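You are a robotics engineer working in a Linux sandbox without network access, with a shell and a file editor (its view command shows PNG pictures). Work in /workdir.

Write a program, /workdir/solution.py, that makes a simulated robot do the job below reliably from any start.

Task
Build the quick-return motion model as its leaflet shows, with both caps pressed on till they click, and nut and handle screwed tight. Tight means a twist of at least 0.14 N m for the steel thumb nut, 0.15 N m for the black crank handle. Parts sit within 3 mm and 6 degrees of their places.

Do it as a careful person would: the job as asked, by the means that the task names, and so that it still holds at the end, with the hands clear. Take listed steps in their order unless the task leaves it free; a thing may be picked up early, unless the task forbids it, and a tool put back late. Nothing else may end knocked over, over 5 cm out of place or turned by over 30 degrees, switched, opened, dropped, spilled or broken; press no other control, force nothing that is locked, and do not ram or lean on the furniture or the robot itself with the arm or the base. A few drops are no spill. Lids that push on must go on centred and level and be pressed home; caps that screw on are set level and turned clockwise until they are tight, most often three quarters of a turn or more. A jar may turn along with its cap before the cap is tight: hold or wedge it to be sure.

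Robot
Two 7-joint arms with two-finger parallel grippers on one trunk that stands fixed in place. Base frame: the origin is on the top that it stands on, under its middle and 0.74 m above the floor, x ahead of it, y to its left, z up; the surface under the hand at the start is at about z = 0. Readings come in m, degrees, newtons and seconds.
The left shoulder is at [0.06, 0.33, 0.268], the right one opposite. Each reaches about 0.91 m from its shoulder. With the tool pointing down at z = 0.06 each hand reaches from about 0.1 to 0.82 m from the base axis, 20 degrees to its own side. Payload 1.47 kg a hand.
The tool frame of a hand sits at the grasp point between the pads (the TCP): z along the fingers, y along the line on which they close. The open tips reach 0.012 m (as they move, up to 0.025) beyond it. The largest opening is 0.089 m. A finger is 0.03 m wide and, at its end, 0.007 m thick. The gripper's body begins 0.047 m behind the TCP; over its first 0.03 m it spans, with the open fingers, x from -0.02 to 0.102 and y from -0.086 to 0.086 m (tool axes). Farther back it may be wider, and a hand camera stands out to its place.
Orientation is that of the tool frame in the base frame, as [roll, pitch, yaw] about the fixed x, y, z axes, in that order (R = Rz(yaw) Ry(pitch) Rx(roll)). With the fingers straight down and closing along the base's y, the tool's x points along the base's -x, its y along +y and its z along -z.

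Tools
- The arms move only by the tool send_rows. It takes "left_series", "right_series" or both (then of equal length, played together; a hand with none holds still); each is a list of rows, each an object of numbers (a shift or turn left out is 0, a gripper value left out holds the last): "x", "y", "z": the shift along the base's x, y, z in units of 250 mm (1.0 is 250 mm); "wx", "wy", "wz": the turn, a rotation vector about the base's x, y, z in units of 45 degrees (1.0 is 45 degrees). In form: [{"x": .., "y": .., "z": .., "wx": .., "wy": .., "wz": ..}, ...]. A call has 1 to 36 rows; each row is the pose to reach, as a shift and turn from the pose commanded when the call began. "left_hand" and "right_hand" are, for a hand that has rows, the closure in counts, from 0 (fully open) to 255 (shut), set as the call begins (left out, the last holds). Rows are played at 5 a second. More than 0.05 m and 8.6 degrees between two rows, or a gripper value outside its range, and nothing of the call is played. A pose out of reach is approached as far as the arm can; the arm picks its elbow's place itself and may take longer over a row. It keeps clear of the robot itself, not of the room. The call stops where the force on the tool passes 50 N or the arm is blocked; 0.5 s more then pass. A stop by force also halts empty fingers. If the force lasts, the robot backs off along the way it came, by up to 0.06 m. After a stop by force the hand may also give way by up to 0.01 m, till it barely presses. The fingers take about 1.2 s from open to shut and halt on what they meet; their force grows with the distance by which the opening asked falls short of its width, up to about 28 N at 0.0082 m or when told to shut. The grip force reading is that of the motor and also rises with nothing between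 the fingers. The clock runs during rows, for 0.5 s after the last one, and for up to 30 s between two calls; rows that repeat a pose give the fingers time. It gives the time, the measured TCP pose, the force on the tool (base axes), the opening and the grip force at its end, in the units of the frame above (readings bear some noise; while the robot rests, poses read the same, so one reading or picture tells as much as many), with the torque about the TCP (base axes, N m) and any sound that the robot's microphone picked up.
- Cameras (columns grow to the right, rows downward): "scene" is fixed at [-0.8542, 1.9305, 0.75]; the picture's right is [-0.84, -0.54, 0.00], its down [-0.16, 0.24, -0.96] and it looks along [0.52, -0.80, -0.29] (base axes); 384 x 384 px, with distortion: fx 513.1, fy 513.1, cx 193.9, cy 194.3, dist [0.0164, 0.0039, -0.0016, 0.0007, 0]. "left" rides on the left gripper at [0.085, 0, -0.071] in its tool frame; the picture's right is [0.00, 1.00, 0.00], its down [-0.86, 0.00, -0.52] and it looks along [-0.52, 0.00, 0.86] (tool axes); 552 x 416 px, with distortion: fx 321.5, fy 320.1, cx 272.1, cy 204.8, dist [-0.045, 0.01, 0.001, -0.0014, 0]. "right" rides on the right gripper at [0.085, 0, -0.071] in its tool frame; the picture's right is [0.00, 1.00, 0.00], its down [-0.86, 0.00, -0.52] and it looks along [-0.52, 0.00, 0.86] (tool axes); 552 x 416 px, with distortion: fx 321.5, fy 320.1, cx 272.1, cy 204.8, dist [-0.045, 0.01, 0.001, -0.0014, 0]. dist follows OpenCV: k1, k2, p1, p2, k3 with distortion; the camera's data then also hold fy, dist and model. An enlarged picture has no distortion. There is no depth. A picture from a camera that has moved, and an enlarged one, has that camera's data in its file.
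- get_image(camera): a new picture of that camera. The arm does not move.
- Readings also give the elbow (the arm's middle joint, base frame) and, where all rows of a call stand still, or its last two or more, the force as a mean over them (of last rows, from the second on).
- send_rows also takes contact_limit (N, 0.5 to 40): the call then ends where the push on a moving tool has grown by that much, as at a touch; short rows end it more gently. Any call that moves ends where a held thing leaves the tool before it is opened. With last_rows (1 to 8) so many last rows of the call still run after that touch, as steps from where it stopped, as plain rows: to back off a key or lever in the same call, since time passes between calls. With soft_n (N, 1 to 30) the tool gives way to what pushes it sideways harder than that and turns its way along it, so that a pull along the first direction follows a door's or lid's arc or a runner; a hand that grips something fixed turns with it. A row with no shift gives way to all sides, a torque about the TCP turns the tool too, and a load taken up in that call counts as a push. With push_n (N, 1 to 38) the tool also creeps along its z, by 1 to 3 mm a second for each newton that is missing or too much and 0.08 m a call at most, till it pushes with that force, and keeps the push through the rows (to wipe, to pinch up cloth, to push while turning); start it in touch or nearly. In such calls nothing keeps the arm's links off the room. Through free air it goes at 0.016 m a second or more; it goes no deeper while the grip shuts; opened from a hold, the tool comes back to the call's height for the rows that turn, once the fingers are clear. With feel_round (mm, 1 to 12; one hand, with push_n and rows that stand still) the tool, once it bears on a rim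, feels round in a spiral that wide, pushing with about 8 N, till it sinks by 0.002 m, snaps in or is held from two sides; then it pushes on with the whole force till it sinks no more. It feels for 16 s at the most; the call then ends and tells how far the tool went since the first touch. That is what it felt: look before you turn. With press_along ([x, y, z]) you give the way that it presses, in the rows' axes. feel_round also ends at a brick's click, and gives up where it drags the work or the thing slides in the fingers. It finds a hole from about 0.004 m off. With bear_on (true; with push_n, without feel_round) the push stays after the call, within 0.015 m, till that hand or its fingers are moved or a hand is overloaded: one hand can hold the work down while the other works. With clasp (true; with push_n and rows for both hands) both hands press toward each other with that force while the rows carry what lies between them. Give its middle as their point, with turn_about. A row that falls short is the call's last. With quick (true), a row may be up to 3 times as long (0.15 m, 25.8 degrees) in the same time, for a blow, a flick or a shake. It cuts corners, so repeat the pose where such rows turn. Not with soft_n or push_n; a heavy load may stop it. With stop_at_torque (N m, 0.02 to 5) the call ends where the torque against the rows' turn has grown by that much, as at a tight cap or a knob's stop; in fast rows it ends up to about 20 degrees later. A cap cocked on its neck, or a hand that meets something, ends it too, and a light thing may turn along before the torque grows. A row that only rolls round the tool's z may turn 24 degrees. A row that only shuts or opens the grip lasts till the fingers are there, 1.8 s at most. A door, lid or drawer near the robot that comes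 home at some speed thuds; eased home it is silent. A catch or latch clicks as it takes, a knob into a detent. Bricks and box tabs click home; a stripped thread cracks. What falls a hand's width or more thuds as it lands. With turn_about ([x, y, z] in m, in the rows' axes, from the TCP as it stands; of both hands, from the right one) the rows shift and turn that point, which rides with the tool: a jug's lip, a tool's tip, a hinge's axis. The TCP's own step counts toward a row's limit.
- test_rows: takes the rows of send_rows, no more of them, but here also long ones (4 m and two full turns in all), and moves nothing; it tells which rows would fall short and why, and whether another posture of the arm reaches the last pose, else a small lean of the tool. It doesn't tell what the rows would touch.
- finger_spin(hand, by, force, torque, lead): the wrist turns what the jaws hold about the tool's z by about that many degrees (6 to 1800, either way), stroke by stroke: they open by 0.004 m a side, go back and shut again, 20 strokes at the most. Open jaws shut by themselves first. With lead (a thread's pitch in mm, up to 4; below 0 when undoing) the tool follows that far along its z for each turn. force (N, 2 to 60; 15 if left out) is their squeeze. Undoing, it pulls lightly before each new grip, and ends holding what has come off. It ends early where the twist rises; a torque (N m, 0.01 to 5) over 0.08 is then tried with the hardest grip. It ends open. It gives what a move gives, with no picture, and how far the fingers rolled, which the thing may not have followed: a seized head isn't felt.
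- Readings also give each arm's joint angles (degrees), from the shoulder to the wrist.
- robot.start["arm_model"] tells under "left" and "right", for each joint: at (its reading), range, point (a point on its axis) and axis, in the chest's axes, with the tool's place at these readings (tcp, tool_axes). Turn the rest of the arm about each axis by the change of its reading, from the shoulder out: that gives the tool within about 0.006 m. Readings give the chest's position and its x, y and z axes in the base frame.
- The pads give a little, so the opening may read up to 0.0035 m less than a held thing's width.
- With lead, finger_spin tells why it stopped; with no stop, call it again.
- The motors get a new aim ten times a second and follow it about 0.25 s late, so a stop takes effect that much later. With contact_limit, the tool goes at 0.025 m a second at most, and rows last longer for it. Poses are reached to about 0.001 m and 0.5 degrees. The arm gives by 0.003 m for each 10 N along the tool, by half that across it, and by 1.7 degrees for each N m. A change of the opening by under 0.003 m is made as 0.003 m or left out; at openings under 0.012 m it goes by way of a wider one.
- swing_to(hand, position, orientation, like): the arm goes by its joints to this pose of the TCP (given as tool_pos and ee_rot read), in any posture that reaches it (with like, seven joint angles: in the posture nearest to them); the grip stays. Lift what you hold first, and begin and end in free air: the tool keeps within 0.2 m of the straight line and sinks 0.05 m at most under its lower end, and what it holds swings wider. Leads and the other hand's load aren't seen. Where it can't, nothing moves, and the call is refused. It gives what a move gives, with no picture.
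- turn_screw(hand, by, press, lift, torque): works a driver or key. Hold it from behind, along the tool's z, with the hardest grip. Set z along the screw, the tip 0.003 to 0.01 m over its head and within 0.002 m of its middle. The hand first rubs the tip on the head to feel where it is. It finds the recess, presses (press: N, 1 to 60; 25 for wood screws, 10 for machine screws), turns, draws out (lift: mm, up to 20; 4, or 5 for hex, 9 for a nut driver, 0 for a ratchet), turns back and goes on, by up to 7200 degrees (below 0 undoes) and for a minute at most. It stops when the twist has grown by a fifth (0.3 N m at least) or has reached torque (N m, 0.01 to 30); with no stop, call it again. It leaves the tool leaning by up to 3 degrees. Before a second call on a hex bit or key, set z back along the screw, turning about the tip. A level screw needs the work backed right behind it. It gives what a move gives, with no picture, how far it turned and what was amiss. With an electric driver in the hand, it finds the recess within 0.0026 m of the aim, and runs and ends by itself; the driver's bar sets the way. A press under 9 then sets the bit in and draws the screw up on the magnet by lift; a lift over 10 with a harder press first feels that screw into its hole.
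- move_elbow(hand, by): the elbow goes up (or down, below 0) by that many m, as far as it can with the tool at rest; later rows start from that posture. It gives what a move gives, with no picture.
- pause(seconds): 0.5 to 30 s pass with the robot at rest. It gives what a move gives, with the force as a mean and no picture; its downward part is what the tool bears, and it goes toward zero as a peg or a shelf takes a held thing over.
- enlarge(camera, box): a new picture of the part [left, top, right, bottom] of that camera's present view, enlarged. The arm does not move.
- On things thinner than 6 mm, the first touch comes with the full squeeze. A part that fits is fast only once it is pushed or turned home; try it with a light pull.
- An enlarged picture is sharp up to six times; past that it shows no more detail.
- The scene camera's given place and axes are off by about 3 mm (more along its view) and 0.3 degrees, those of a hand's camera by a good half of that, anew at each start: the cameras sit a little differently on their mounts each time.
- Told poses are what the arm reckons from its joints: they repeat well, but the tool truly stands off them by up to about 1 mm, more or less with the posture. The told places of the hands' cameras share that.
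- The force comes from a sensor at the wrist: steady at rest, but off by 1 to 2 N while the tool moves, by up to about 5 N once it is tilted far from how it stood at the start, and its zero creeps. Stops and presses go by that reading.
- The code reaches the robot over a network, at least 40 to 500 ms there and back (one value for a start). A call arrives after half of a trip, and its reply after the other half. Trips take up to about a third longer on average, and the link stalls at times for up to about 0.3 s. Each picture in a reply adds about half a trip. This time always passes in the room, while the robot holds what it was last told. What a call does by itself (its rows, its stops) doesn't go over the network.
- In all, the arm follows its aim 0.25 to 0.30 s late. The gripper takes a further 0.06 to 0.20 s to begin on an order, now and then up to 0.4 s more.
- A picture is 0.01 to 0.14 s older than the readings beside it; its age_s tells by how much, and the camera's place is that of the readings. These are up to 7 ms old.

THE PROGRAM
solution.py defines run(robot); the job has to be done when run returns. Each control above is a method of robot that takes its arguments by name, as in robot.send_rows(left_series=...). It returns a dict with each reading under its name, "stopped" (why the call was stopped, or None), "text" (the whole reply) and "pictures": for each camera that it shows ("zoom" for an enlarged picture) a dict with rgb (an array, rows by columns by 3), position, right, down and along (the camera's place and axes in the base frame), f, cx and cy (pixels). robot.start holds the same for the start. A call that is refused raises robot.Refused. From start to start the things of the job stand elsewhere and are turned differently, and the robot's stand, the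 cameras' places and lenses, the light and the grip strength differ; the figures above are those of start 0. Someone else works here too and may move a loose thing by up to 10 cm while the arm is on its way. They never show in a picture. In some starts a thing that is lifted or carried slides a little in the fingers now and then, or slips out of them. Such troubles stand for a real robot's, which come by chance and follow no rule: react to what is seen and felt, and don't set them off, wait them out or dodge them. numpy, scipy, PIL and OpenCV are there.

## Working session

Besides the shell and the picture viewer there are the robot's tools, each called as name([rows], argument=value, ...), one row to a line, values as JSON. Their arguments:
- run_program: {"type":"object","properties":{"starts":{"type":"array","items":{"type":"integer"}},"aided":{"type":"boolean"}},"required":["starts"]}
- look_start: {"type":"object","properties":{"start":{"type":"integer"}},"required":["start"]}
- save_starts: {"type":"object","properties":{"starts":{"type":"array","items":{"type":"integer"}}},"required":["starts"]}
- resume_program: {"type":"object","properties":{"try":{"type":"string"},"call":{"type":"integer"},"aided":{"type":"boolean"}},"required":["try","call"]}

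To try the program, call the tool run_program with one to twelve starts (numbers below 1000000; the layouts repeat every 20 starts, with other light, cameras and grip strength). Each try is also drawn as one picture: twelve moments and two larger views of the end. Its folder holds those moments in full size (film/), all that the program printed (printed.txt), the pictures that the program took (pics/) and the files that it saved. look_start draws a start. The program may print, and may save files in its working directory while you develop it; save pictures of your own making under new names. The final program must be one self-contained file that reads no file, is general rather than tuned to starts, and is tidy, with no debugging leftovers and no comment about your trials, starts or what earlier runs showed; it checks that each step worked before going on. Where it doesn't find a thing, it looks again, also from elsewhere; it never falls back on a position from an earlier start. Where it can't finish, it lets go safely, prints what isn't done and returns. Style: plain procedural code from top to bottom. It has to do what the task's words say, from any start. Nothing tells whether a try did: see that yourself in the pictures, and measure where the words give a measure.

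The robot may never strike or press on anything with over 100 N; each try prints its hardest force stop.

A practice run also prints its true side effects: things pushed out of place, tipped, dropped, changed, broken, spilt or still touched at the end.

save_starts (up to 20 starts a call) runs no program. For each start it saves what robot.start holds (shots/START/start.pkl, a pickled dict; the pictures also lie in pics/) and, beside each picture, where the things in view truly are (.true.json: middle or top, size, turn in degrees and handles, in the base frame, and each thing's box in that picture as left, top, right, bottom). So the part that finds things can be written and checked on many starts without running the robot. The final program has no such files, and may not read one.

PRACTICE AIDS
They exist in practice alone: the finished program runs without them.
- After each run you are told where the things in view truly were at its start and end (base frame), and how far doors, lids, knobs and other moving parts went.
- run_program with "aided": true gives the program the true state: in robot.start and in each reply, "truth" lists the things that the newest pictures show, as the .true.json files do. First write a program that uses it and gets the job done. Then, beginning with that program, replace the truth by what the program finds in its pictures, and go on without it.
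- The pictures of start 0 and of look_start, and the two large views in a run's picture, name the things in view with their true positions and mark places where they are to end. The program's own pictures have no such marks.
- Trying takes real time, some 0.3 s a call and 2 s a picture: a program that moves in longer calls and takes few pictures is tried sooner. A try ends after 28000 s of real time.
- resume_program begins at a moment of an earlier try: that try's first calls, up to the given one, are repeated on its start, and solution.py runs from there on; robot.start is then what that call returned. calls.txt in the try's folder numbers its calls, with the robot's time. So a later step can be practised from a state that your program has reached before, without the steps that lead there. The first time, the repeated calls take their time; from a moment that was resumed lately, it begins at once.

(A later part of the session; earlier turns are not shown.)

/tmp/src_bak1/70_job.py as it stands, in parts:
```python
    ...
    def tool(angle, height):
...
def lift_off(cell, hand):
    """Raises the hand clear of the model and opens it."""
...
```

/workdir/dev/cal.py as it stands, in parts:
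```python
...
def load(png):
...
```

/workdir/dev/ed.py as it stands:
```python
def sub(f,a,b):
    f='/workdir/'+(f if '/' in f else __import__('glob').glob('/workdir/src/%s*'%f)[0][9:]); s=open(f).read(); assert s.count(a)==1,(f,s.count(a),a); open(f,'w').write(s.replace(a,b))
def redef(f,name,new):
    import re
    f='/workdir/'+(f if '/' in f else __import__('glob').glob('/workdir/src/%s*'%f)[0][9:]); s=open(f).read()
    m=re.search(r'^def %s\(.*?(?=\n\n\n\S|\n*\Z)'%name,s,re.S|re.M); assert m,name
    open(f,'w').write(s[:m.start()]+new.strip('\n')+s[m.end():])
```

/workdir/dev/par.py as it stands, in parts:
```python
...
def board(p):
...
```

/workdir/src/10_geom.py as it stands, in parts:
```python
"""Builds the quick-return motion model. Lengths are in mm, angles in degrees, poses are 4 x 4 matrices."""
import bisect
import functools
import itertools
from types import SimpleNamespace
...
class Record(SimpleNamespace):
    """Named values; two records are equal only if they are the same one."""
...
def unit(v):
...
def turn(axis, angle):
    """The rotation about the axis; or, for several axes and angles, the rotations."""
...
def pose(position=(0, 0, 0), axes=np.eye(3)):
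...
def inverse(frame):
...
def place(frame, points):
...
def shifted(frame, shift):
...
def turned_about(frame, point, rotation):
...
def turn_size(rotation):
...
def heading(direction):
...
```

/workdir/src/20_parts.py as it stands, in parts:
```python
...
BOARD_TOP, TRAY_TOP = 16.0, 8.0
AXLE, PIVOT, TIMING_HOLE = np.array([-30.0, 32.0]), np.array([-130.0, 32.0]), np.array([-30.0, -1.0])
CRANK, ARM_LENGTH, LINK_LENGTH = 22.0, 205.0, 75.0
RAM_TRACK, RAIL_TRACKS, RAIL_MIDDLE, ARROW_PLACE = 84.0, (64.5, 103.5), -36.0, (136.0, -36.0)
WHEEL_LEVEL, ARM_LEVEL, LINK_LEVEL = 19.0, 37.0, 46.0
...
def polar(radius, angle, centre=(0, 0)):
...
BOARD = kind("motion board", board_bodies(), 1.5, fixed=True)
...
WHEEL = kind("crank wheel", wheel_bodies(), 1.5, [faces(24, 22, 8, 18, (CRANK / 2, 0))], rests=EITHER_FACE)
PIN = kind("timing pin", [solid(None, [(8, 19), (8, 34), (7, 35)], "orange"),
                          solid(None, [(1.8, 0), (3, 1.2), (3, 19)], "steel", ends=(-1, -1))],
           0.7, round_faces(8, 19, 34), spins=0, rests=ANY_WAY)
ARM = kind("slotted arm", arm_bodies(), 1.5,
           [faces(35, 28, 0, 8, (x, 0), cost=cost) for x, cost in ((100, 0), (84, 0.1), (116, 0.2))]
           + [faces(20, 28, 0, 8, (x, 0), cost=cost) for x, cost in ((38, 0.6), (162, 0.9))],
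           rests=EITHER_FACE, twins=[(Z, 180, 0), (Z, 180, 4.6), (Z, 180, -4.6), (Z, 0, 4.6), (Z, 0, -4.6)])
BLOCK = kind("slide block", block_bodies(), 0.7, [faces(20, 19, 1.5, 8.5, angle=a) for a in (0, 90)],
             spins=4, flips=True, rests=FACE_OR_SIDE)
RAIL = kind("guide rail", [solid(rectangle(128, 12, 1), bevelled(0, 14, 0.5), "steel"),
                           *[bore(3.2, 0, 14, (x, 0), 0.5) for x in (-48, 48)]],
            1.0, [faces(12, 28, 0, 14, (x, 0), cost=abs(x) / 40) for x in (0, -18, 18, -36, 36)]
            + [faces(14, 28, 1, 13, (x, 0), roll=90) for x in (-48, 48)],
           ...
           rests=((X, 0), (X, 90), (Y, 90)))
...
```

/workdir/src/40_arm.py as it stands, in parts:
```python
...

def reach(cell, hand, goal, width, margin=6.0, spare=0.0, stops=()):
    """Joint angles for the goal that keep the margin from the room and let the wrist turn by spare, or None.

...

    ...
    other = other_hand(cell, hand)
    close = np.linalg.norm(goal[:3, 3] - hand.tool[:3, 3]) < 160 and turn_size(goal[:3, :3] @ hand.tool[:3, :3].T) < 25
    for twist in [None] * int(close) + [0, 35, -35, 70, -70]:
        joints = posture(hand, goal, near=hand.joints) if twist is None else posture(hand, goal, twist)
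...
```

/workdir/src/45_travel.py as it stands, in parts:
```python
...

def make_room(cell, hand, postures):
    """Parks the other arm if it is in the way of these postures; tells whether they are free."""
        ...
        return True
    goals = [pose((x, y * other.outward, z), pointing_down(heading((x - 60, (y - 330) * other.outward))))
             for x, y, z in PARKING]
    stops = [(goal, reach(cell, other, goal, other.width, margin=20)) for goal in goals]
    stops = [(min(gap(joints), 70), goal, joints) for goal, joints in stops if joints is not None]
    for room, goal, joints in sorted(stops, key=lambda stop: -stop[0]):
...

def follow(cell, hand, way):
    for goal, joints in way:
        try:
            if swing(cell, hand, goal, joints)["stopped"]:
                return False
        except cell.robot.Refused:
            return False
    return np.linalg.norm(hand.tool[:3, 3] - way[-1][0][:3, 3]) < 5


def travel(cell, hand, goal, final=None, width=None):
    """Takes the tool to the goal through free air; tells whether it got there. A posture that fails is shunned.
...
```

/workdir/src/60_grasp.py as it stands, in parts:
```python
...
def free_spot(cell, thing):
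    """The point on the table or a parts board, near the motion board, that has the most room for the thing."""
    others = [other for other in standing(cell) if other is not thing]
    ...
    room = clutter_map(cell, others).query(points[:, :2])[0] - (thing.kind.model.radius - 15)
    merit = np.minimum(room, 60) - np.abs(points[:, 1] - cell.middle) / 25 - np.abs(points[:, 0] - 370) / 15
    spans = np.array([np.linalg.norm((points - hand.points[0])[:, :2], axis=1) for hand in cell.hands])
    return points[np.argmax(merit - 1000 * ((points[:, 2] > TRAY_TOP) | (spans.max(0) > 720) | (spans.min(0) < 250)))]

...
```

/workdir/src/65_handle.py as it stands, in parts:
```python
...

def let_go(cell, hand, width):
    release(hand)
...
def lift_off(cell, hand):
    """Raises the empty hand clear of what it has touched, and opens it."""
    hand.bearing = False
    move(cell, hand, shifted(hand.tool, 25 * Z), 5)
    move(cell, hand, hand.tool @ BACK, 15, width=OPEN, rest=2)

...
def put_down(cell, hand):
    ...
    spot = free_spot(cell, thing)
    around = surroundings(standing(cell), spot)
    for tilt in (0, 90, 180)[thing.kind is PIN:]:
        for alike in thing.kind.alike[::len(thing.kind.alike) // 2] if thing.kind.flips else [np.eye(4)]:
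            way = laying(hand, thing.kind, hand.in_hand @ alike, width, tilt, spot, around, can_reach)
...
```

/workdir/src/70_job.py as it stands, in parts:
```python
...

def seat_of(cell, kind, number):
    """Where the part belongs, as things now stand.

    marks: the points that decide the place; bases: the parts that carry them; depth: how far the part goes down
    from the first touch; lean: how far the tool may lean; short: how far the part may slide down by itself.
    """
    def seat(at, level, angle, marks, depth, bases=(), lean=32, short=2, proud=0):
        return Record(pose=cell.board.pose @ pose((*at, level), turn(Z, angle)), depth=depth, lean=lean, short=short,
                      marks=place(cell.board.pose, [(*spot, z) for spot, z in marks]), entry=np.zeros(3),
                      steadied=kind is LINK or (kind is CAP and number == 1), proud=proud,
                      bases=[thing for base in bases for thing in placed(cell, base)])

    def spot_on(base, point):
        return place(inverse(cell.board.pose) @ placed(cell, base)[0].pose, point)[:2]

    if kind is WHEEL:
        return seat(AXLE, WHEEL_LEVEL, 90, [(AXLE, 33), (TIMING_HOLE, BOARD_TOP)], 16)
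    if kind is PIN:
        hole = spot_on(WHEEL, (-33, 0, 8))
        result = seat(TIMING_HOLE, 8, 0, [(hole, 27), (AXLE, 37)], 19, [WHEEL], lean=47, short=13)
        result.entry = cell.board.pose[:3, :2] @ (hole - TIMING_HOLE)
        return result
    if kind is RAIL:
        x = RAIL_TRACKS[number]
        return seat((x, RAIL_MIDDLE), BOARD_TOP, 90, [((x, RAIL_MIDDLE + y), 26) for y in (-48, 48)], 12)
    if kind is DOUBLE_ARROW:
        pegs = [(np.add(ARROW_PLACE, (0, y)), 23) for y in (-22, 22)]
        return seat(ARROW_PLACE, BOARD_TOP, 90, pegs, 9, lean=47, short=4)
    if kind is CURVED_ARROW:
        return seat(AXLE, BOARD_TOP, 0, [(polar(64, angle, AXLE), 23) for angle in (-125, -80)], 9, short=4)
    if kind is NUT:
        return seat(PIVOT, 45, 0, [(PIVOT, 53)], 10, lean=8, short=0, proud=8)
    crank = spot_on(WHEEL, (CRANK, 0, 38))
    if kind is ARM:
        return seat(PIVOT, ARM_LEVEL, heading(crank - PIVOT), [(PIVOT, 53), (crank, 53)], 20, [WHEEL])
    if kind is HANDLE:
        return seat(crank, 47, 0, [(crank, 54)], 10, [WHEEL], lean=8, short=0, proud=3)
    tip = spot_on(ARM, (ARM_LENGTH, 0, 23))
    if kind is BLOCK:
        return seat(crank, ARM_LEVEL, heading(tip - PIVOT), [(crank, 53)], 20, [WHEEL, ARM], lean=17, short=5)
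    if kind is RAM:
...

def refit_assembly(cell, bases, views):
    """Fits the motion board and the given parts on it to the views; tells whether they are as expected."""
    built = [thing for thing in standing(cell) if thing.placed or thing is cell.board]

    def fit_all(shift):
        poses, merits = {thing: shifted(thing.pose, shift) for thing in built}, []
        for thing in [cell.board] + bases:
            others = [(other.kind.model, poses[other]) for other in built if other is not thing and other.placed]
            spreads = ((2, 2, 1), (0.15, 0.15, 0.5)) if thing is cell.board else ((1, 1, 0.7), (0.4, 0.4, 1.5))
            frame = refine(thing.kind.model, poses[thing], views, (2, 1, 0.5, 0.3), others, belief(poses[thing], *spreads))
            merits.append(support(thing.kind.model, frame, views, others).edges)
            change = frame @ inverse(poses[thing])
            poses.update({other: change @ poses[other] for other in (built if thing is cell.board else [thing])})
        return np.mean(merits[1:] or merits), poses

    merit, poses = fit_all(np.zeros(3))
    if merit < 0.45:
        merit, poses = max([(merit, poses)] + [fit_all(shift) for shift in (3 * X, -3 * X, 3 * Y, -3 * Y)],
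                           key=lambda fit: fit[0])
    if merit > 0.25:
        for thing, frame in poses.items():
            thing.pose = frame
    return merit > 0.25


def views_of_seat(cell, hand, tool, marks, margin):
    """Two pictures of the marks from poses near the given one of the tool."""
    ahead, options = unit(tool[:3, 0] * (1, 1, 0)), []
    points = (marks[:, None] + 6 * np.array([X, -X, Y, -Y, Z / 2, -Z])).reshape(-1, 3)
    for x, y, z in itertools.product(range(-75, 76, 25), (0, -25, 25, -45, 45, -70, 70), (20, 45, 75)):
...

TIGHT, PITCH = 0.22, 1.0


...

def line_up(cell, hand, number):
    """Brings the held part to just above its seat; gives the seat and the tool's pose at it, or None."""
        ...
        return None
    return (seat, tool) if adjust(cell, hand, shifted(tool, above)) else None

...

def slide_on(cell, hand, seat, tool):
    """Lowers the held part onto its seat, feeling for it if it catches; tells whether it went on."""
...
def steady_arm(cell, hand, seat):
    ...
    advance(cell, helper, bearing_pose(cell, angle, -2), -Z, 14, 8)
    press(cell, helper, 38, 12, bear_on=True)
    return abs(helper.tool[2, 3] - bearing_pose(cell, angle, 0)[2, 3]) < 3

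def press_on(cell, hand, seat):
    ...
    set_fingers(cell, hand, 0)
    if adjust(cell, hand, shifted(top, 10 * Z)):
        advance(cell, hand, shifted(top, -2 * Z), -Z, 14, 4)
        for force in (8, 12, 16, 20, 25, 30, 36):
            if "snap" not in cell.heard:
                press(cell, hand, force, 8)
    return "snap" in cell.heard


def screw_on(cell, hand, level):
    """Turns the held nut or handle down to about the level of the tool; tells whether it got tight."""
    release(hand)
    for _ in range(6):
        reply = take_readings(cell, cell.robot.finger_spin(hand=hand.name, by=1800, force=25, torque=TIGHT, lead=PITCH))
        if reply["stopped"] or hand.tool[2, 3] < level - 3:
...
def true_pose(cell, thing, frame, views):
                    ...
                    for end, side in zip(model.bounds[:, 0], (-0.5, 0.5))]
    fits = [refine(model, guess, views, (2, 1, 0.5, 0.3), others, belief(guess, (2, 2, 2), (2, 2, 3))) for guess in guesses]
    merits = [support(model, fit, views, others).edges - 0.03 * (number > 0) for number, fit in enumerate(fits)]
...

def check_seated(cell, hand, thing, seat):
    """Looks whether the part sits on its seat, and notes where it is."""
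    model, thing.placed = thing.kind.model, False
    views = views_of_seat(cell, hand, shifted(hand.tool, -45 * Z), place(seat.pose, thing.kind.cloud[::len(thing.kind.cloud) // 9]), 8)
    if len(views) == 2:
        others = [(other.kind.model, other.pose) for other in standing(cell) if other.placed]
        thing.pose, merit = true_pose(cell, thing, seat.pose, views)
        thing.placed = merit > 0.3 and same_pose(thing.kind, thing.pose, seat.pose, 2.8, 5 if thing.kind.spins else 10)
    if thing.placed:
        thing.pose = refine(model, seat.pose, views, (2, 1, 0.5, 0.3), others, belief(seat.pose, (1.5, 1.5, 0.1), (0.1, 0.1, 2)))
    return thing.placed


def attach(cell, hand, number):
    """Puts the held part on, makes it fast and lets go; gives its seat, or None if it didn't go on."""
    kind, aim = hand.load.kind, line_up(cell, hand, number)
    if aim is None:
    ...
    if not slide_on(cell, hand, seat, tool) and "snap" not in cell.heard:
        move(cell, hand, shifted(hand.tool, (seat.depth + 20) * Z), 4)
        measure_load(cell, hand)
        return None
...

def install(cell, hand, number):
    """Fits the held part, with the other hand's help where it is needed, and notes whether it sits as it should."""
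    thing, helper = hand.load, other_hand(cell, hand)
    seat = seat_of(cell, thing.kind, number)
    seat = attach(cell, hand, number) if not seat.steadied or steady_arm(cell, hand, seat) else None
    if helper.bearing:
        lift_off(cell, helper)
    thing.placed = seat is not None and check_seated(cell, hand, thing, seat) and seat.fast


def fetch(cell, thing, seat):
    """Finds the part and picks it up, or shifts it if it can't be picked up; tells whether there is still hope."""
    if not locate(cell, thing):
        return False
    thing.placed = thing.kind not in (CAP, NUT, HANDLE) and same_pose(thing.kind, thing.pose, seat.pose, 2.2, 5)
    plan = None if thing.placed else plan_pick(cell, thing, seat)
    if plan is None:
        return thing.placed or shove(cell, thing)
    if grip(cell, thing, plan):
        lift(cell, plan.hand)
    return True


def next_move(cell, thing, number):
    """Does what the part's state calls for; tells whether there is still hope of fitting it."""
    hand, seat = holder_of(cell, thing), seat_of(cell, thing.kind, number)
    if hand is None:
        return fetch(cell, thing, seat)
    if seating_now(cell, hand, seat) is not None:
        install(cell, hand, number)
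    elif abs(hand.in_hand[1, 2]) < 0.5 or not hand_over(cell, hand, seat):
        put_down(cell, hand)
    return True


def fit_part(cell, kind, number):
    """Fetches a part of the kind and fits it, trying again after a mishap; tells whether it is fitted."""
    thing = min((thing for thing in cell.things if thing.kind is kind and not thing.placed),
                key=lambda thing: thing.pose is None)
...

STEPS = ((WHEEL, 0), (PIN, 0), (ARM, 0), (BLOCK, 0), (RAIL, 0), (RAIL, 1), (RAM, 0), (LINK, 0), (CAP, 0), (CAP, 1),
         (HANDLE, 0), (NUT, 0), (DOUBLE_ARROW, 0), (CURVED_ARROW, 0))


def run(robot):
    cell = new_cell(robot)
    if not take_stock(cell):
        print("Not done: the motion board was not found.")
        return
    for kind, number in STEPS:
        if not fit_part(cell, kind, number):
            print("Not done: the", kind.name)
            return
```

```bash
cd /workdir; python3 - <<'E'
exec(open('/workdir/dev/ed.py').read())
sub('45','''def follow(cell, hand, way):
    for goal, joints in way:
        try:
            if swing(cell, hand, goal, joints)["stopped"]:
                return False
        except cell.robot.Refused:
            return False
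''','''def follow(cell, hand, way):
    """Swings the arm from stop to stop; a short leg that it won't swing is gone gently in a straight line."""
    for goal, joints in way:
        try:
            stopped = swing(cell, hand, goal, joints)["stopped"]
        except cell.robot.Refused:
            stopped = (not is_close(hand, goal) or np.abs(joints - hand.joints)[:4].max() > 40
                       or move(cell, hand, goal, 5, contact_limit=8)["stopped"])
        if stopped:
            return False
''')
sub('40','''    close = np.linalg.norm(goal[:3, 3] - hand.tool[:3, 3]) < 160 and turn_size(goal[:3, :3] @ hand.tool[:3, :3].T) < 25
    for twist in [None] * int(close) + [0, 35, -35, 70, -70]:''','''    for twist in [None] * is_close(hand, goal) + [0, 35, -35, 70, -70]:''')
sub('40','''def reach(cell, hand, goal''','''def is_close(hand, goal):
    return bool(np.linalg.norm((goal - hand.tool)[:3, 3]) < 160 and turn_size(goal[:3, :3] @ hand.tool[:3, :3].T) < 25)


def reach(cell, hand, goal''')
sub('60','seat.steadied','seat.hold_down')
sub('60','''    merit = np.minimum(room, 60) - np.abs(points[:, 1] - cell.middle) / 25 - np.abs(points[:, 0] - 370) / 15
''','''    merit = np.minimum(room, 60) - np.abs(points[:, 1] - cell.middle) / 25 - np.abs(points[:, 0] - 370) / 15
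    merit -= sum(40 * (np.linalg.norm(points - spot, axis=1) < 150) for spot in cell.spots[:-1])
''')
sub('60','"""The point on the table or a parts board, near the motion board, that has the most room for the thing."""',
 '"""The point near the motion board that has the most room for the thing, away from where it was put in vain."""')
sub('65','''    around = surroundings(standing(cell), spot)
    for tilt''','''    around = surroundings(standing(cell), spot)
    cell.spots.append(spot)
    for tilt''')
sub('65','''def let_go(cell''','''def bear_down(cell, hand, force):
    """Pushes down with the finger tips and keeps the push, giving way sideways so as to drag nothing along."""
    press(cell, hand, force, 7, soft_n=1.5, bear_on=True)


def let_go(cell''')
sub('65','''    hand.bearing = False
    move(cell, hand, shifted(hand.tool, 25 * Z), 5)
''','''    for force in (20, 9, 2):
        if hand.bearing and hand.force[2] > force + 3:
            bear_down(cell, hand, force)
    hand.bearing = False
    move(cell, hand, shifted(hand.tool, 25 * Z), 5)
''')
redef('70','seat_of','''
def seat_of(cell, kind, number):
    """Where the part belongs, as things now stand.

    marks: the points that decide the place; bases: the parts that carry them; depth: how far the part goes down
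    from the first touch; lean: how far the tool may lean; short: how far the part may slide down by itself;
    proud: how high it stands till it is made fast; play: how far it may lie off along its own axes;
    entry, cant: the shift and turn with which it is first set on; hold_down: the force that steadies the slotted arm.
    """
    def seat(at, level, angle, marks, depth, bases=(), **special):
        usual = dict(lean=32, short=2, proud=0, play=(0, 0, 0), entry=np.zeros(3), cant=np.eye(3), hold_down=0)
        return Record(pose=cell.board.pose @ pose((*at, level), turn(Z, angle)), depth=depth, **usual | special,
                      marks=place(cell.board.pose, [(*spot, z) for spot, z in marks]),
                      bases=[thing for base in bases for thing in placed(cell, base)])

    def spot_on(base, point):
        return place(inverse(cell.board.pose) @ placed(cell, base)[0].pose, point)[:2]

    on_board, fastener = cell.board.pose[:3, :2], dict(lean=8, short=0, play=(5, 5, 0))
    if kind is WHEEL:
        return seat(AXLE, WHEEL_LEVEL, 90, [(AXLE, 33), (TIMING_HOLE, BOARD_TOP)], 16)
    if kind is PIN:
        hole = spot_on(WHEEL, (-33, 0, 8))
        return seat(TIMING_HOLE, 8, 0, [(hole, 27), (AXLE, 37)], 19, [WHEEL], lean=47, short=13,
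                    entry=on_board @ (hole - TIMING_HOLE))
    if kind is RAIL:
        x = RAIL_TRACKS[number]
        return seat((x, RAIL_MIDDLE), BOARD_TOP, 90, [((x, RAIL_MIDDLE + y), 26) for y in (-48, 48)], 12)
    if kind is DOUBLE_ARROW:
        pegs = [(np.add(ARROW_PLACE, (0, y)), 23) for y in (-22, 22)]
        return seat(ARROW_PLACE, BOARD_TOP, 90, pegs, 9, lean=47, short=4)
    if kind is CURVED_ARROW:
        return seat(AXLE, BOARD_TOP, 0, [(polar(64, angle, AXLE), 23) for angle in (-125, -80)], 9, short=4)
    if kind is NUT:
        return seat(PIVOT, 45, 0, [(PIVOT, 53)], 10, proud=8, **fastener)
    crank = spot_on(WHEEL, (CRANK, 0, 38))
    if kind is ARM:
        return seat(PIVOT, ARM_LEVEL, heading(crank - PIVOT), [(PIVOT, 53), (crank, 53)], 20, [WHEEL])
    if kind is HANDLE:
        return seat(crank, 47, 0, [(crank, 54)], 10, [WHEEL], proud=3, **fastener)
    tip = spot_on(ARM, (ARM_LENGTH, 0, 23))
    if kind is BLOCK:
        return seat(crank, ARM_LEVEL, heading(tip - PIVOT), [(crank, 53)], 20, [WHEEL, ARM], lean=17, short=5)
    ram = np.array([RAM_TRACK, 0]) if kind is RAM else spot_on(RAM, (0, 0, 44))
    linked = np.array([ram[0], tip[1] - np.sqrt(LINK_LENGTH ** 2 - (ram[0] - tip[0]) ** 2)])
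    if kind is RAM:
        marks = [(tip, 57)] + [((x, linked[1]), 30) for x in RAIL_TRACKS]
        return seat(linked, BOARD_TOP, 90, marks, 14, [ARM], short=6, play=(10, 0, 0))
    if kind is LINK:
        return seat((tip + linked) / 2, LINK_LEVEL, heading(tip - linked), [(tip, 57), (ram, 57)], 17, [ARM, RAM],
                    entry=on_board @ (ram - linked), cant=turn(np.cross(on_board @ unit(tip - linked), Z), 4.5), hold_down=15)
    if number == 0:
        return seat(tip, 52, 0, [(tip, 57)], 8, [ARM, LINK], proud=2, hold_down=38, **fastener)
    return seat(ram, 52, 0, [(ram, 57)], 8, [RAM], proud=2, **fastener)


def nearest_place(seat, frame):
    """The seat's pose, slid toward the frame as far as its play allows."""
    return seat.pose @ pose(np.clip(place(inverse(seat.pose), frame[:3, 3]), np.negative(seat.play), seat.play))


def fit_built(thing, frame, views, others):
    """The merit and the pose of a part of the model that stood at the frame, and may have slid or turned as it is free to."""
    model, best = thing.kind.model, (-1, frame)
    spreads = ((2, 2, 1), (0.15, 0.15, 0.5)) if thing.kind is BOARD else ((1, 1, 0.7), (0.4, 0.4, 1.5))
    for step in (0, -1, 1, -2, 2, -3, 3, -4, 4)[:1 if thing.kind is BOARD else None]:
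        guess = frame @ (pose(3 * step * X) if thing.kind is RAM else pose(axes=turn(Z, step * 100 / model.radius)))
        fit = refine(model, guess, views, (2, 1, 0.5, 0.3), others, belief(guess, *spreads))
        best = max(best, (support(model, fit, views, others).edges - 0.04 * (step != 0), fit), key=lambda pair: pair[0])
        if best[0] > 0.6:
            break
    return best
''')
redef('70','refit_assembly','''
def refit_assembly(cell, bases, views):
    """Fits the motion board and the given parts on it to the views; tells whether they are as expected.

    If the part that was fitted last is amiss, its step is opened again.
    """
    built = [thing for thing in standing(cell) if thing.placed or thing is cell.board]

    def fit_all(shift):
        poses, merits = {thing: shifted(thing.pose, shift) for thing in built}, []
        for thing in [cell.board] + bases:
            others = [(other.kind.model, poses[other]) for other in built if other is not thing and other.placed]
            merit, frame = fit_built(thing, poses[thing], views, others)
            change = frame @ inverse(poses[thing])
            poses.update({other: change @ poses[other] for other in (built if thing is cell.board else [thing])})
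            merits.append(merit)
        return merits[1:] or merits, poses

    merits, poses = fit_all(np.zeros(3))
    if np.mean(merits) < 0.45:
        merits, poses = max([(merits, poses)] + [fit_all(shift) for shift in (3 * X, -3 * X, 3 * Y, -3 * Y)],
                            key=lambda fit: np.mean(fit[0]))
    if min(merits) > 0.28:
        for thing, frame in poses.items():
            thing.pose = frame
    elif len(bases) > 1 and bases[-1] is cell.latest and merits[0] > 0.45:
        cell.latest.placed = False
    return min(merits) > 0.28
''')
sub('70','''    return (seat, tool) if adjust(cell, hand, shifted(tool, above)) else None''',
'''    return (seat, tool) if adjust(cell, hand, shifted(canted(seat, tool), above)) else None''')
sub('70','''def line_up(''','''def canted(seat, tool):
    return turned_about(tool, seat.pose[:3, 3], seat.cant)


def line_up(''')
redef('70','slide_on','''
def set_in(cell, hand, seat, tool):
    """Starts a part that has two things to join: it enters the one that can move, and draws it into line with the other."""
    if advance(cell, hand, shifted(canted(seat, tool), seat.entry + 13 * Z), -Z, 20, 6) > 2:
        return False
    adjust(cell, hand, shifted(canted(seat, tool), 13 * Z))
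    if hand.load.kind is LINK:
        if advance(cell, hand, shifted(canted(seat, tool), 8 * Z), -Z, 20, 6) > 1.5:
            return False
        adjust(cell, hand, shifted(tool, 8 * Z))
    return True


def slide_on(cell, hand, seat, tool):
    """Lowers the held part onto its seat, feeling for it if it catches; tells whether it went on.

    The pins that take the link and the caps give way to feeling, so for them a fresh look is tried first.
    """
    def height():
        return hand.tool[2, 3] - tool[2, 3] - seat.short - seat.proud

    kind = hand.load.kind
    if (kind is LINK or np.linalg.norm(seat.entry) > 0.4) and not set_in(cell, hand, seat, tool):
        return False
    advance(cell, hand, shifted(tool, (seat.short - 2) * Z), -Z, 30, 5)
    for _ in range(2):
        if height() > 2:
            press(cell, hand, 10, 10)
        if height() > 3 and (kind not in (LINK, CAP) or cell.misses > 1):
            press(cell, hand, 10, 1, feel_round=3)
    for angle in (8, -8) if kind is BLOCK else ():
        if -0.5 < height() < 4:
            wiggle(cell, hand, angle)
    return height() < 2.5
''')
sub('70','''    press(cell, helper, 38, 12, bear_on=True)
''','''    for force in np.linspace(9, seat.hold_down, 2 + seat.hold_down // 15):
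        bear_down(cell, helper, force)
''')
sub('70','''    if adjust(cell, hand, shifted(top, 10 * Z)):
        advance(cell, hand, shifted(top, -2 * Z), -Z, 14, 4)
        for force in (8, 12, 16, 20, 25, 30, 36):
            if "snap" not in cell.heard:
                press(cell, hand, force, 8)
''','''    if adjust(cell, hand, shifted(top, 10 * Z)):
        hand.bearing = True
        advance(cell, hand, shifted(top, -2 * Z), -Z, 14, 4)
        for force in (8, 12, 16, 20, 25, 30, 34, 38):
            if "snap" not in cell.heard:
                bear_down(cell, hand, force)
''')
redef('70','check_seated','''
def check_seated(cell, hand, thing, seat):
    """Looks whether the part sits on its seat, and notes where it is; one that felt tight has the benefit of the doubt."""
    kind = thing.kind
    views = views_of_seat(cell, hand, shifted(hand.tool, -45 * Z), place(seat.pose, kind.cloud[::len(kind.cloud) // 9]), 8)
    thing.pose, merit = true_pose(cell, thing, seat.pose, views) if len(views) == 2 else (seat.pose, 0)
    if merit < 0.3:
        thing.pose = seat.pose
        return kind in FASTENERS
    frame = nearest_place(seat, thing.pose)
    if not same_pose(kind, thing.pose, frame, 2.8, 5 if kind.spins else 10):
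        return False
    others = [(other.kind.model, other.pose) for other in standing(cell) if other.placed]
    thing.pose = refine(kind.model, frame, views, (2, 1, 0.5, 0.3), others, belief(frame, (1.5, 1.5, 0.1), (0.1, 0.1, 2)))
    return True
''')
sub('70','''    fits = [refine(model, guess, views, (2, 1, 0.5, 0.3), others, belief(guess, (2, 2, 2), (2, 2, 3))) for guess in guesses]''',
'''    guesses += [frame @ pose(x * X) for x in (-7, -3.5, 3.5, 7) if thing.kind is RAM]
    fits = [refine(model, guess, views, (2, 1, 0.5, 0.3), others, belief(guess, (2, 2, 2), (2, 2, 3))) for guess in guesses]''')
sub('70','''        move(cell, hand, shifted(hand.tool, (seat.depth + 20) * Z), 4)
''','''        cell.misses += 1
        move(cell, hand, shifted(hand.tool, (seat.depth + 20) * Z), 4)
''')
sub('70','TIGHT, PITCH = 0.22, 1.0\n','FASTENERS, TIGHT, PITCH = (CAP, NUT, HANDLE), 0.22, 1.0\n')
redef('70','install','''
def install(cell, hand, number):
    """Fits the held part, with the other hand's help where it is needed, and notes whether it sits as it should."""
    thing, helper = hand.load, other_hand(cell, hand)
    seat = seat_of(cell, thing.kind, number)
    seat = attach(cell, hand, number) if not seat.hold_down or steady_arm(cell, hand, seat) else None
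    if helper.bearing:
        lift_off(cell, helper)
    if seat is not None and seat.fast:
        thing.pose = seat.pose
        thing.placed = thing.kind is CAP or check_seated(cell, hand, thing, seat)
''')
redef('70','fetch','''
def fetch(cell, thing, seat):
    """Finds the part and picks it up, or shifts it if it can't be picked up; tells whether there is still hope."""
    if not locate(cell, thing):
        return False
    kind, frame = thing.kind, nearest_place(seat, thing.pose)
    thing.placed = kind not in FASTENERS and same_pose(kind, thing.pose, frame, 2.2, 5)
    plan = None if thing.placed else plan_pick(cell, thing, seat)
    if plan is None:
        return thing.placed or shove(cell, thing)
    if grip(cell, thing, plan):
        if kind in (NUT, HANDLE) and same_pose(kind, thing.pose, frame, 7, 15):
            take_readings(cell, cell.robot.finger_spin(hand=plan.hand.name, by=-1800, force=40, lead=-PITCH))
        lift(cell, plan.hand)
    return True
''')
redef('70','next_move','''
def next_move(cell, thing, number):
    """Does what the part's state calls for; tells whether there is still hope of fitting it."""
    hand, seat = holder_of(cell, thing), seat_of(cell, thing.kind, number)
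    busy = next((arm for arm in cell.hands if arm.load not in (None, thing)), None)
    if busy is not None:
        put_down(cell, busy)
    elif hand is None:
        return fetch(cell, thing, seat)
    elif seating_now(cell, hand, seat) is not None:
        install(cell, hand, number)
    elif abs(hand.in_hand[1, 2]) < 0.5 or not hand_over(cell, hand, seat):
        put_down(cell, hand)
    return True
''')
s=open('/workdir/src/70_job.py').read()
s=s[:s.index('def fit_part(')]+'''STEPS = ((WHEEL, 0), (PIN, 0), (ARM, 0), (BLOCK, 0), (RAIL, 0), (RAIL, 1), (RAM, 0), (LINK, 0), (CAP, 0), (CAP, 1),
         (HANDLE, 0), (NUT, 0), (DOUBLE_ARROW, 0), (CURVED_ARROW, 0))


def open_steps(cell):
    """The steps of the leaflet that are still to do, in its order."""
    return [(kind, number) for kind, number in STEPS if len(placed(cell, kind)) <= number]


def fit_part(cell, kind, number):
    """Fetches a part of the kind and fits it, trying again after a mishap; tells whether the work can go on."""
    thing = min((thing for thing in cell.things if thing.kind is kind and not thing.placed),
                key=lambda thing: thing.pose is None)
    cell.misses, cell.spots = 0, []
    for attempt in range(24):
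        for hand in cell.hands if attempt % 6 == 0 else ():
            hand.shunned.clear()
        try:
            if not next_move(cell, thing, number):
                break
        except Slip as slip:
            clear_after_slip(cell, *slip.args)
        except cell.robot.Refused:
            continue
        if (kind, number) not in open_steps(cell)[:1]:
            cell.latest = thing if thing.placed else None
            return True
    return False


def clear_away(cell):
    """Puts down what a hand still holds, and takes both hands back from the work."""
    for hand in cell.hands:
        hand.shunned.clear()
        with contextlib.suppress(Slip, cell.robot.Refused):
            if hand.bearing:
                lift_off(cell, hand)
            for _ in range(4):
                if hand.load is not None:
                    put_down(cell, hand)
    for hand in cell.hands:
        any(travel(cell, hand, goal) for goal in parking_poses(hand)[:3])


def run(robot):
    cell = new_cell(robot)
    if take_stock(cell):
        for _ in range(len(STEPS) + 6):
            if not open_steps(cell) or not fit_part(cell, *open_steps(cell)[0]):
                break
    clear_away(cell)
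    if open_steps(cell):
        print("Not fitted:", ", ".join(kind.name for kind, _ in open_steps(cell)))
    else:
        print("The model is built: both caps clicked, and the nut and the handle are tight.")
'''
open('/workdir/src/70_job.py','w').write(s)
sub('40','''            release(hand)
            raise Slip
''','''            thing = hand.load
            release(hand)
            raise Slip(thing)
''')
sub('45','''    goals = [pose((x, y * other.outward, z), pointing_down(heading((x - 60, (y - 330) * other.outward))))
             for x, y, z in PARKING]
    stops = [(goal, reach(cell, other, goal, other.width, margin=20)) for goal in goals]
''','''    stops = [(goal, reach(cell, other, goal, other.width, margin=20)) for goal in parking_poses(other)]
''')
sub('45','''def make_room(''','''def parking_poses(hand):
    return [pose((x, y * hand.outward, z), pointing_down(heading((x - 60, (y - 330) * hand.outward)))) for x, y, z in PARKING]


def make_room(''')
sub('10','import bisect\n','import bisect\nimport contextlib\n')
E
cat src/55_stock.py; sed -n 195,337p src/35_search.py
```

```text
# ---------------------------------------------------------------- knowing where things are

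PARTS = (WHEEL, ARM, RAM, DOUBLE_ARROW, CURVED_ARROW, PIN, BLOCK, RAIL, RAIL, LINK, HANDLE, CAP, CAP, NUT)
SURE = 0.33


def new_cell(robot):
    cell = Record(robot=robot, hands=[new_hand(name, robot.start) for name in ("left", "right")], wall=-450.0,
                  leaflet=pose((515, 0, 0)), leaflet_reach=700.0, middle=0.0, heard="",
                  mast=pose(axes=turn(Z, robot.start.get("head pan, tilt", (0, 0))[0])),
                  board=Record(kind=BOARD, pose=None, placed=False),
                  things=[Record(kind=kind, pose=None, placed=False) for kind in PARTS])
    cell.things.append(cell.board)
    take_readings(cell, robot.start)
    centres, radii, _ = arm_balls(cell.hands[1], cell.hands[1].joints)
    cell.wall = min(cell.wall, (centres[:, 1] - radii).min() - 12)
    return cell


def middle_of(thing):
    return place(thing.pose, thing.kind.model.centre)


def holder_of(cell, thing):
    return next((hand for hand in cell.hands if hand.load is thing), None)


def viewpoint(target, yaw, slant, distance, aim=8.0):
    """The tool's pose for seeing the target from the side given by yaw, aim degrees above the picture's middle."""
    axes = pointing_down(yaw, 31 - aim - slant)
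    return pose(target + distance * turn(Z, yaw) @ turn(Y, slant) @ Z - axes @ LENS, axes)


def overview(cell, hand, x, y, yaw=0.0):
    """A list with a picture of the table round a point, or an empty one if the hand can't get there."""
    if not travel(cell, hand, viewpoint(np.array([x, y, 0]), yaw, 0, 420, 0)):
        return []
    view = photograph(cell, hand, place(pose((x, y, 0), turn(Z, yaw)), [(-230, -200, 0), (210, 200, 0)]), 0, 2.2)
    if not hand.calibrated:
        calibrate(hand, view)
    blank_out_robot(cell, hand, view)
    return [view]


def overviews(cell, spots):
    views = []
    for x, y, yaw in spots:
        for hand in sorted(cell.hands, key=lambda hand: -y * hand.outward):
            picture = overview(cell, hand, x, y, yaw)
            views += picture
            if picture:
                break
    return views


def on_table(cell, points):
    """Which points lie where a loose part can be: not under the leaflet, the walls or the robot's feet."""
    local = place(inverse(cell.leaflet), points)
    feet = np.min([np.linalg.norm((points - hand.points[0])[:, :2], axis=1) for hand in cell.hands], axis=0)
    return (((local[:, 0] < -7) | (np.abs(local[:, 1]) > cell.leaflet_reach)) & (points[:, 0] > -100) & (feet > 62)
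            & (points[:, 0] < 725) & (points[:, 1] > cell.wall) & (points[:, 1] < cell.middle + 750))


def move_board(cell, frame):
    """Takes a new pose for the motion board; what has been put on it goes along."""
    for thing in cell.things:
        if thing.placed:
            thing.pose = frame @ inverse(cell.board.pose) @ thing.pose
    cell.board.pose = frame


def find_board(cell, views):
    found = candidates([], BOARD, views, lambda points: (points[:, 0] > 120) & (points[:, 0] < 560), 3)
    if found and found[0].fit.score > 0.25:
        move_board(cell, found[0].pose)
    return bool(found) and found[0].fit.score > 0.25


def take_stock(cell):
    """Looks over the table and finds the boards, the leaflet and, roughly, the parts."""
    views = []
    for x, yaw, offsets in ((380, 0, (-330, 330, -110, 110)), (320, 25, (-220, 220, 0))):
        views += overviews(cell, [(x, y, yaw) for y in offsets])
        if find_board(cell, views):
            break
    else:
        return False
    cell.middle = cell.board.pose[1, 3]
    cell.wall = cell.middle - 630
    views += overviews(cell, [(380, y, 0) for y in cell.middle + np.array([-400, 400]) if abs(y) > 430]
                       + [(290, cell.middle + y, 0) for y in (-430, 430, -190, 190)])
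    explain(views, cell.board)
    for side in (-1, 1):
        found = candidates([], TRAY, views, lambda points: (points[:, 0] > 200) & (points[:, 0] < 500)
                           & ((points[:, 1] - cell.middle) * side > 170), 4)
        if found and found[0].fit.score > 0.25:
            for thing in [found[0]] + fittings_of(found[0], views):
                cell.things.append(thing)
                explain(views, thing)
    cell.leaflet, cell.leaflet_reach = find_leaflet(views, cell.middle), LEAFLET_WIDTH / 2 + 12

    def region(points):
        return (on_table(cell, points) & (points[:, 0] > 120) & (points[:, 0] < 590)
                & (np.abs(points[:, 1] - cell.middle) < 600) & ~over_model(standing(cell), points))

    for least in (0.45, 0.38):
        for kind, parts in itertools.groupby([thing for thing in cell.things if thing.pose is None], lambda thing: thing.kind):
            for thing, lead in zip(parts, leads(cell, kind, views, region)):
                if min(lead.fit.score, support(kind.model, lead.pose, views).score) > least:
                    thing.pose = lead.pose
                    explain(views, thing)
    for thing in cell.things:
        if thing.pose is None and not follow_leads(cell, thing, views, region):
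            locate(cell, thing)
    return True


def leads(cell, kind, views, region):
    """The likeliest poses of such a thing, each at another place."""
    found = []
    for lead in candidates(standing(cell), kind, views, region, 8):
        if lead.fit.score > 0.12 and all(np.linalg.norm(middle_of(lead) - middle_of(other)) > 12 for other in found):
            found.append(lead)
    return found


def in_sight(thing, views):
    points = place(thing.pose, thing.kind.cloud[::20])
    return [view for view in views if sample(view.free, project(view, points)[0]).mean() > 0.1]


def account_for_others(cell, sought, views):
    """Fits the other known things to the views, and takes those that are borne out off the search."""
    for thing in standing(cell):
        near = in_sight(thing, views) if thing is not sought else []
        if near and not thing.kind.fixed and not thing.placed:
            frame = refine(thing.kind.model, thing.pose, near, (3, 1.5, 0.7), prior=belief(thing.pose, (3, 3, 2), (3, 3, 5)))
            if support(thing.kind.model, frame, near).score < SURE:
                continue
            thing.pose = frame
        if near and (not thing.placed or thing.kind.model.colour == sought.kind.model.colour):
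            explain(near, thing)


def share_in_view(hand, tool, points):
    """The share of the points that the camera sees past the fingers and the held part."""
    points = place(inverse(tool), points)
    pixels = project(whole_view(hand, np.eye(4)), points)[0]
    rays = (points + np.linspace(0, 0.7, 20)[:, None, None] * (hand.mount[:3, 3] - points)).reshape(-1, 3)
    gaps = box_gaps(hand_boxes(round(hand.width))[:8], rays)
    if hand.load is not None:
        gaps = np.minimum(gaps, box_gaps(hand.load.kind.model.bounds[None], place(inverse(hand.in_hand), rays)))
    return ((gaps.reshape(20, -1).min(0) > 2) & (pixels > 8).all(1) & (pixels < PICTURE - 8).all(1)).mean()


def two_views(cell, options, points, margin, detail):
    """Pictures of the points from two sides, taken from the best of the options: rows of (merit, hand, tool pose)."""
    centre, views = points.mean(0), []
    around = surroundings(standing(cell), centre)
    while options and len(views) < 2:
        _, hand, stop = options.pop(int(np.argmax([option[0] for option in options])))
        if is_free(around, hand, shifted(stop, -6 * Z), 4) and travel(cell, hand, stop):
            views.append(look(cell, hand, points, margin, detail))
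            spreads = [angle_between(camera_of(other, tool)[:3, 3] - centre, views[-1].camera[:3, 3] - centre)
                       for _, other, tool in options]
            options = [(merit + min(spread, 30) / 40 - 0.3 * (other is not hand), other, tool)
                       for spread, (merit, other, tool) in zip(spreads, options) if spread > 12]
    return views


def close_views(cell, points, margin, detail):
    """Pictures of the points from above and from a slant."""
    centre, options = (points.min(0) + points.max(0)) / 2, []
    for hand, yaw, slant, distance in itertools.product(cell.hands, range(-150, 151, 30), (2, 18, 34), (210, 280)):
        away = centre - hand.points[0]
        if np.linalg.norm(away) < 850:
            for aim in (8, 24):
                stop = viewpoint(centre, heading(away) + yaw, slant, distance, aim)
                options.append((2 * share_in_view(hand, stop, points[::1 + len(points) // 16]) - (hand.load is not None)
                                - abs(yaw) / 400 - slant / 200 - distance / 300 - aim / 100 - np.linalg.norm(away) / 1000,
                                hand, stop))
    return two_views(cell, options, points, margin, detail)


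def inspect(cell, thing):
    """Looks closely at the place where the part is thought to be, and again if it lies otherwise; tells if it is there."""
    kind = thing.kind
    for _ in range(3):
        expected, centre = thing.pose, middle_of(thing)
        views = close_views(cell, place(expected, kind.cloud[::10]), 32, 3.5)
        if not views:
            return False
        account_for_others(cell, thing, views)
        found = candidates(standing(cell), kind, views, lambda points: np.linalg.norm((points - centre)[:, :2], axis=1) < 34, 6)
        best = max(found + [fitted(standing(cell), kind, expected, views[0], views, 20)], key=lambda lead: lead.fit.score)
        if best.fit.score < SURE:
            return False
        thing.pose = best_twin(kind, best.pose, views)
        if np.linalg.norm(middle_of(thing) - centre) < 12:
            break
    return True


def follow_leads(cell, thing, views, region):
    """Inspects the places where the views suggest that the part is; tells whether it was at one of them."""
    for lead in leads(cell, thing.kind, views, region)[:4]:
        thing.pose = lead.pose
        if inspect(cell, thing):
            explain(views, thing)
            return True
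    thing.pose = None
    return False


def locate(cell, thing):
    """Measures where a loose part is; looks ever more widely if it isn't where it was last seen."""
    last = thing.pose
    if last is not None and inspect(cell, thing):
        return True
    x, y = (380, cell.middle) if last is None else place(last, thing.kind.model.centre)[:2]
    for spots in ([(np.clip(x + 30, 270, 480), y, 0)],
                  [(380, cell.middle + y, 0) for y in (-400, -140, 140, 400)],
                  [(x, cell.middle + y, yaw) for x, yaw in ((290, 30), (500, -30)) for y in (-420, -210, 0, 250, 520)]):
        views, thing.pose = overviews(cell, spots), None
        account_for_others(cell, thing, views)
        if follow_leads(cell, thing, views, functools.partial(on_table, cell)):
            return True
    return False
        outward = (model.face_a[index] + model.face_b[index]) @ frame[:3, :3].T
        out = m.direction * np.sign((m.direction * outward).sum(1, keepdims=True)) @ view.camera[:3, :3]
        sector = (np.arctan2(out[:, 1], out[:, 0]) / np.pi * 4 + 4).astype(int) % 8
        shares = lengths / (np.bincount(sector, lengths)[sector] + 3) ** 0.65
        total, weights = total + met @ shares, weights + shares.sum()
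        evidence += distinct(m) @ (met - 0.3)
        facing = ((place(inverse(frame), view.camera[:3, 3]) - model.skin) * model.normal).sum(1) > 0
        skin = np.flatnonzero(facing & model.coloured)
        skin = skin[::1 + len(skin) // 200]
        skin = skin[visible(model, frame, view, model.skin[skin], others)]
        if len(skin):
            colours.append(sample(likeness(small, model.colour), project(small, place(frame, model.skin[skin]))[0]) / 255)
            seen = max(seen, sample(view.free, project(view, place(frame, model.edge[::7]))[0]).mean())
    colours = np.concatenate(colours)
    fit = Record(edges=total / weights, colour=colours.mean() if len(colours) else 0.0, seen=seen, evidence=evidence)
    fit.score = fit.edges * (0.4 + 0.6 * ramp(fit.colour, 0, 0.6)) * ramp(seen, 0, 0.6)
    return fit


def same_pose(kind, a, b, distance, angle):
    if np.linalg.norm(place(a, kind.model.centre) - place(b, kind.model.centre)) > distance:
        return False
    return min(turn_size((a @ alike)[:3, :3] @ b[:3, :3].T) for alike in kind.alike) < angle


def floor_under(things, points):
    """The height of the table or of the board under each point."""
    heights = np.zeros(len(points))
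    for thing in things:
        if thing.kind.slab is not None:
            over = (np.abs(place(inverse(thing.pose), points)[:, :2]) < thing.kind.slab[1, :2] - 1).all(1)
            heights[over] = thing.kind.slab[1, 2]
    return heights


def over_model(things, points):
    return floor_under(things, points) == BOARD_TOP


def height_over_floor(things, kind, frame):
    points = place(frame, kind.cloud)
    return (points[:, 2] - floor_under(things, points)).min()


def dropped(things, kind, frame, view):
    """The pose moved along the line of sight till the thing touches the table or a board."""
    sight = place(frame, kind.model.centre) - view.camera[:3, 3]
    for _ in range(2):
        frame = shifted(frame, -sight / sight[2] * height_over_floor(things, kind, frame))
    return frame


def fitted(things, kind, frame, view, views, lean):
    """A rough pose from one view, fitted to all the views and scored; lean is how much it may tilt."""
    perched = over_model(things, place(frame, [kind.model.centre]))[0]
    frame = frame if perched else dropped(things, kind, frame, view)
    frame = refine(kind.model, frame, [view], (3, 1.5), prior=belief(frame, (9, 9, 0.3), (lean, lean, 20)))
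    frame = frame if perched else dropped(things, kind, frame, view)
    sight, found = view.camera[:3, 3] - place(frame, kind.model.centre), []
    for lift in (0,) if kind.fixed else (0, -6, 6) if perched else (0, 9):
        guess = shifted(frame, lift * sight / sight[2])
        guess = refine(kind.model, guess, views, (3, 1.5, 0.8, 0.5),
                       prior=belief(guess, (9, 9, 0.5 if kind.fixed else 2.5), (lean, lean, 20)))
        fit, height = support(kind.model, guess, views), height_over_floor(things, kind, guess)
        fit.score *= (0.93 if lean > 1 else 1) * (0.85 if guess[2, 2] < 0 and not kind.flips else 1)
        fit.score *= 1 if perched else ramp(height, -12, -2.5) * (0.7 + 0.3 * ramp(height, 20, 11))
        found.append(Record(kind=kind, pose=guess, fit=fit, placed=False))
    return max(found, key=lambda thing: thing.fit.score)


def candidates(things, kind, views, region, count):
    """Poses of such a thing that the pictures suggest, fitted and scored, best first."""
    rough, kept = [], []
    for view, floor in itertools.product(views, (0,) if kind.fixed else (TRAY_TOP, BOARD_TOP, 30, 45)):
        rough += rough_poses(kind, view, floor,
                             lambda points: region(points) & (over_model(things, points) == (floor > TRAY_TOP)))
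    rough.sort(key=lambda row: -row[0])
    for row in rough:
        if row[0] > 0.6 * rough[0][0] and len(kept) < count and \
                not any(same_pose(kind, row[1], other[1], max(10, kind.model.radius / 3), 40) for other in kept):
            kept.append(row)
    found = []
    for merit, frame, view in kept:
        near = [other for other in views if sample(other.free, project(other, place(frame, kind.cloud[::50]))[0]).any()]
        found.append(fitted(things, kind, frame, view, near, 0.3))
        if not kind.fixed:
            better, frame = best_tilt(kind, frame, view)
            if better > 0.8 * rough[0][0]:
                found.append(fitted(things, kind, frame, view, near, 20))
    return sorted(found, key=lambda thing: -thing.fit.score)


def best_twin(kind, frame, views):
    """Of the pose and those that have nearly the same outline, the one that the views bear out best."""
    def merit(guess):
        prior = belief(guess, (1.5, 1.5, 0.5), (1, 1, 2))
        fits = [support(kind.model, refine(kind.model, guess, [view], (1.5, 0.7, 0.4), prior=prior), [view]) for view in views]
        return sum(fit.edges * fit.evidence for fit in fits)

    twins = [refine(kind.model, frame @ twin, views, (3, 1.5, 0.8, 0.5), prior=belief(frame @ twin, (4, 4, 1), (2, 2, 3)))
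             for twin in kind.twins]
    return max([frame] + twins, key=merit) if twins else frame


def fittings_of(tray, views):
    """The wooden rests and the pin holder of a parts board, in the arrangement that the pictures show."""
    def woodenness(fittings):
        tops = np.vstack([place(thing.pose, thing.kind.cloud[thing.kind.cloud[:, 2] > 9]) for thing in fittings])
        return np.max([sample(likeness(small, "wood"), project(small, tops)[0]) for small in map(coarse, views)], 0).mean()

    return max(([Record(kind=kind, pose=tray.pose @ alike @ pose((*at, TRAY_TOP)), placed=False) for kind, at in fittings]
                for fittings in TRAY_FITTINGS for alike in TRAY.alike), key=woodenness)


def find_leaflet(views, middle):
    """The pose of the middle of the leaflet's front foot, from its foot line and the lower ends of its sides."""
    upward, half = turn(Y, LEAFLET_LEAN) @ Z, LEAFLET_WIDTH / 2
    foot = np.linspace(-half, half, 28)[:, None] * Y
    sides = np.array([side * half * Y + height * upward for side in (-1, 1) for height in range(6, 60, 9)])
    points, runs = np.vstack([foot, sides]), np.vstack([np.tile(Y, (len(foot), 1)), np.tile(upward, (len(sides), 1))])

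    def merit(frame, shifts):
        met = np.zeros((len(shifts), len(points)))
        for small in map(coarse, views):
            world = place(frame, points) + shifts[:, None]
            pixels = project(small, world)[0]
            run = project(small, world + runs @ frame[:3, :3].T)[0] - pixels
            layer = np.round(np.arctan2(run[..., 0], -run[..., 1]) / np.pi * DIRECTIONS).astype(int) % DIRECTIONS
            cells = np.clip(np.round(pixels), 0, np.array(small.free.shape[::-1]) - 1).astype(int)
            met = np.maximum(met, small.edges[layer, cells[..., 1], cells[..., 0]])
        return met.mean(1) - 0.3 * shifts[:, 0]

    frame = pose((560, middle, 0))
    for turns, ahead, aside in ((range(-12, 13), range(-70, 70, 2), range(-200, 201, 40)),
                                ((-0.5, 0, 0.5), range(-12, 5), range(-60, 61, 2))):
        shifts = np.array(list(itertools.product(ahead, aside, [0])), float)
        frames = [frame @ pose(axes=turn(Z, angle)) for angle in turns]
        merits = np.array([merit(turned, shifts @ turned[:3, :3].T) for turned in frames])
        row, column = np.unravel_index(merits.argmax(), merits.shape)
        frame = frames[row] @ pose(shifts[column])
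    return frame
```

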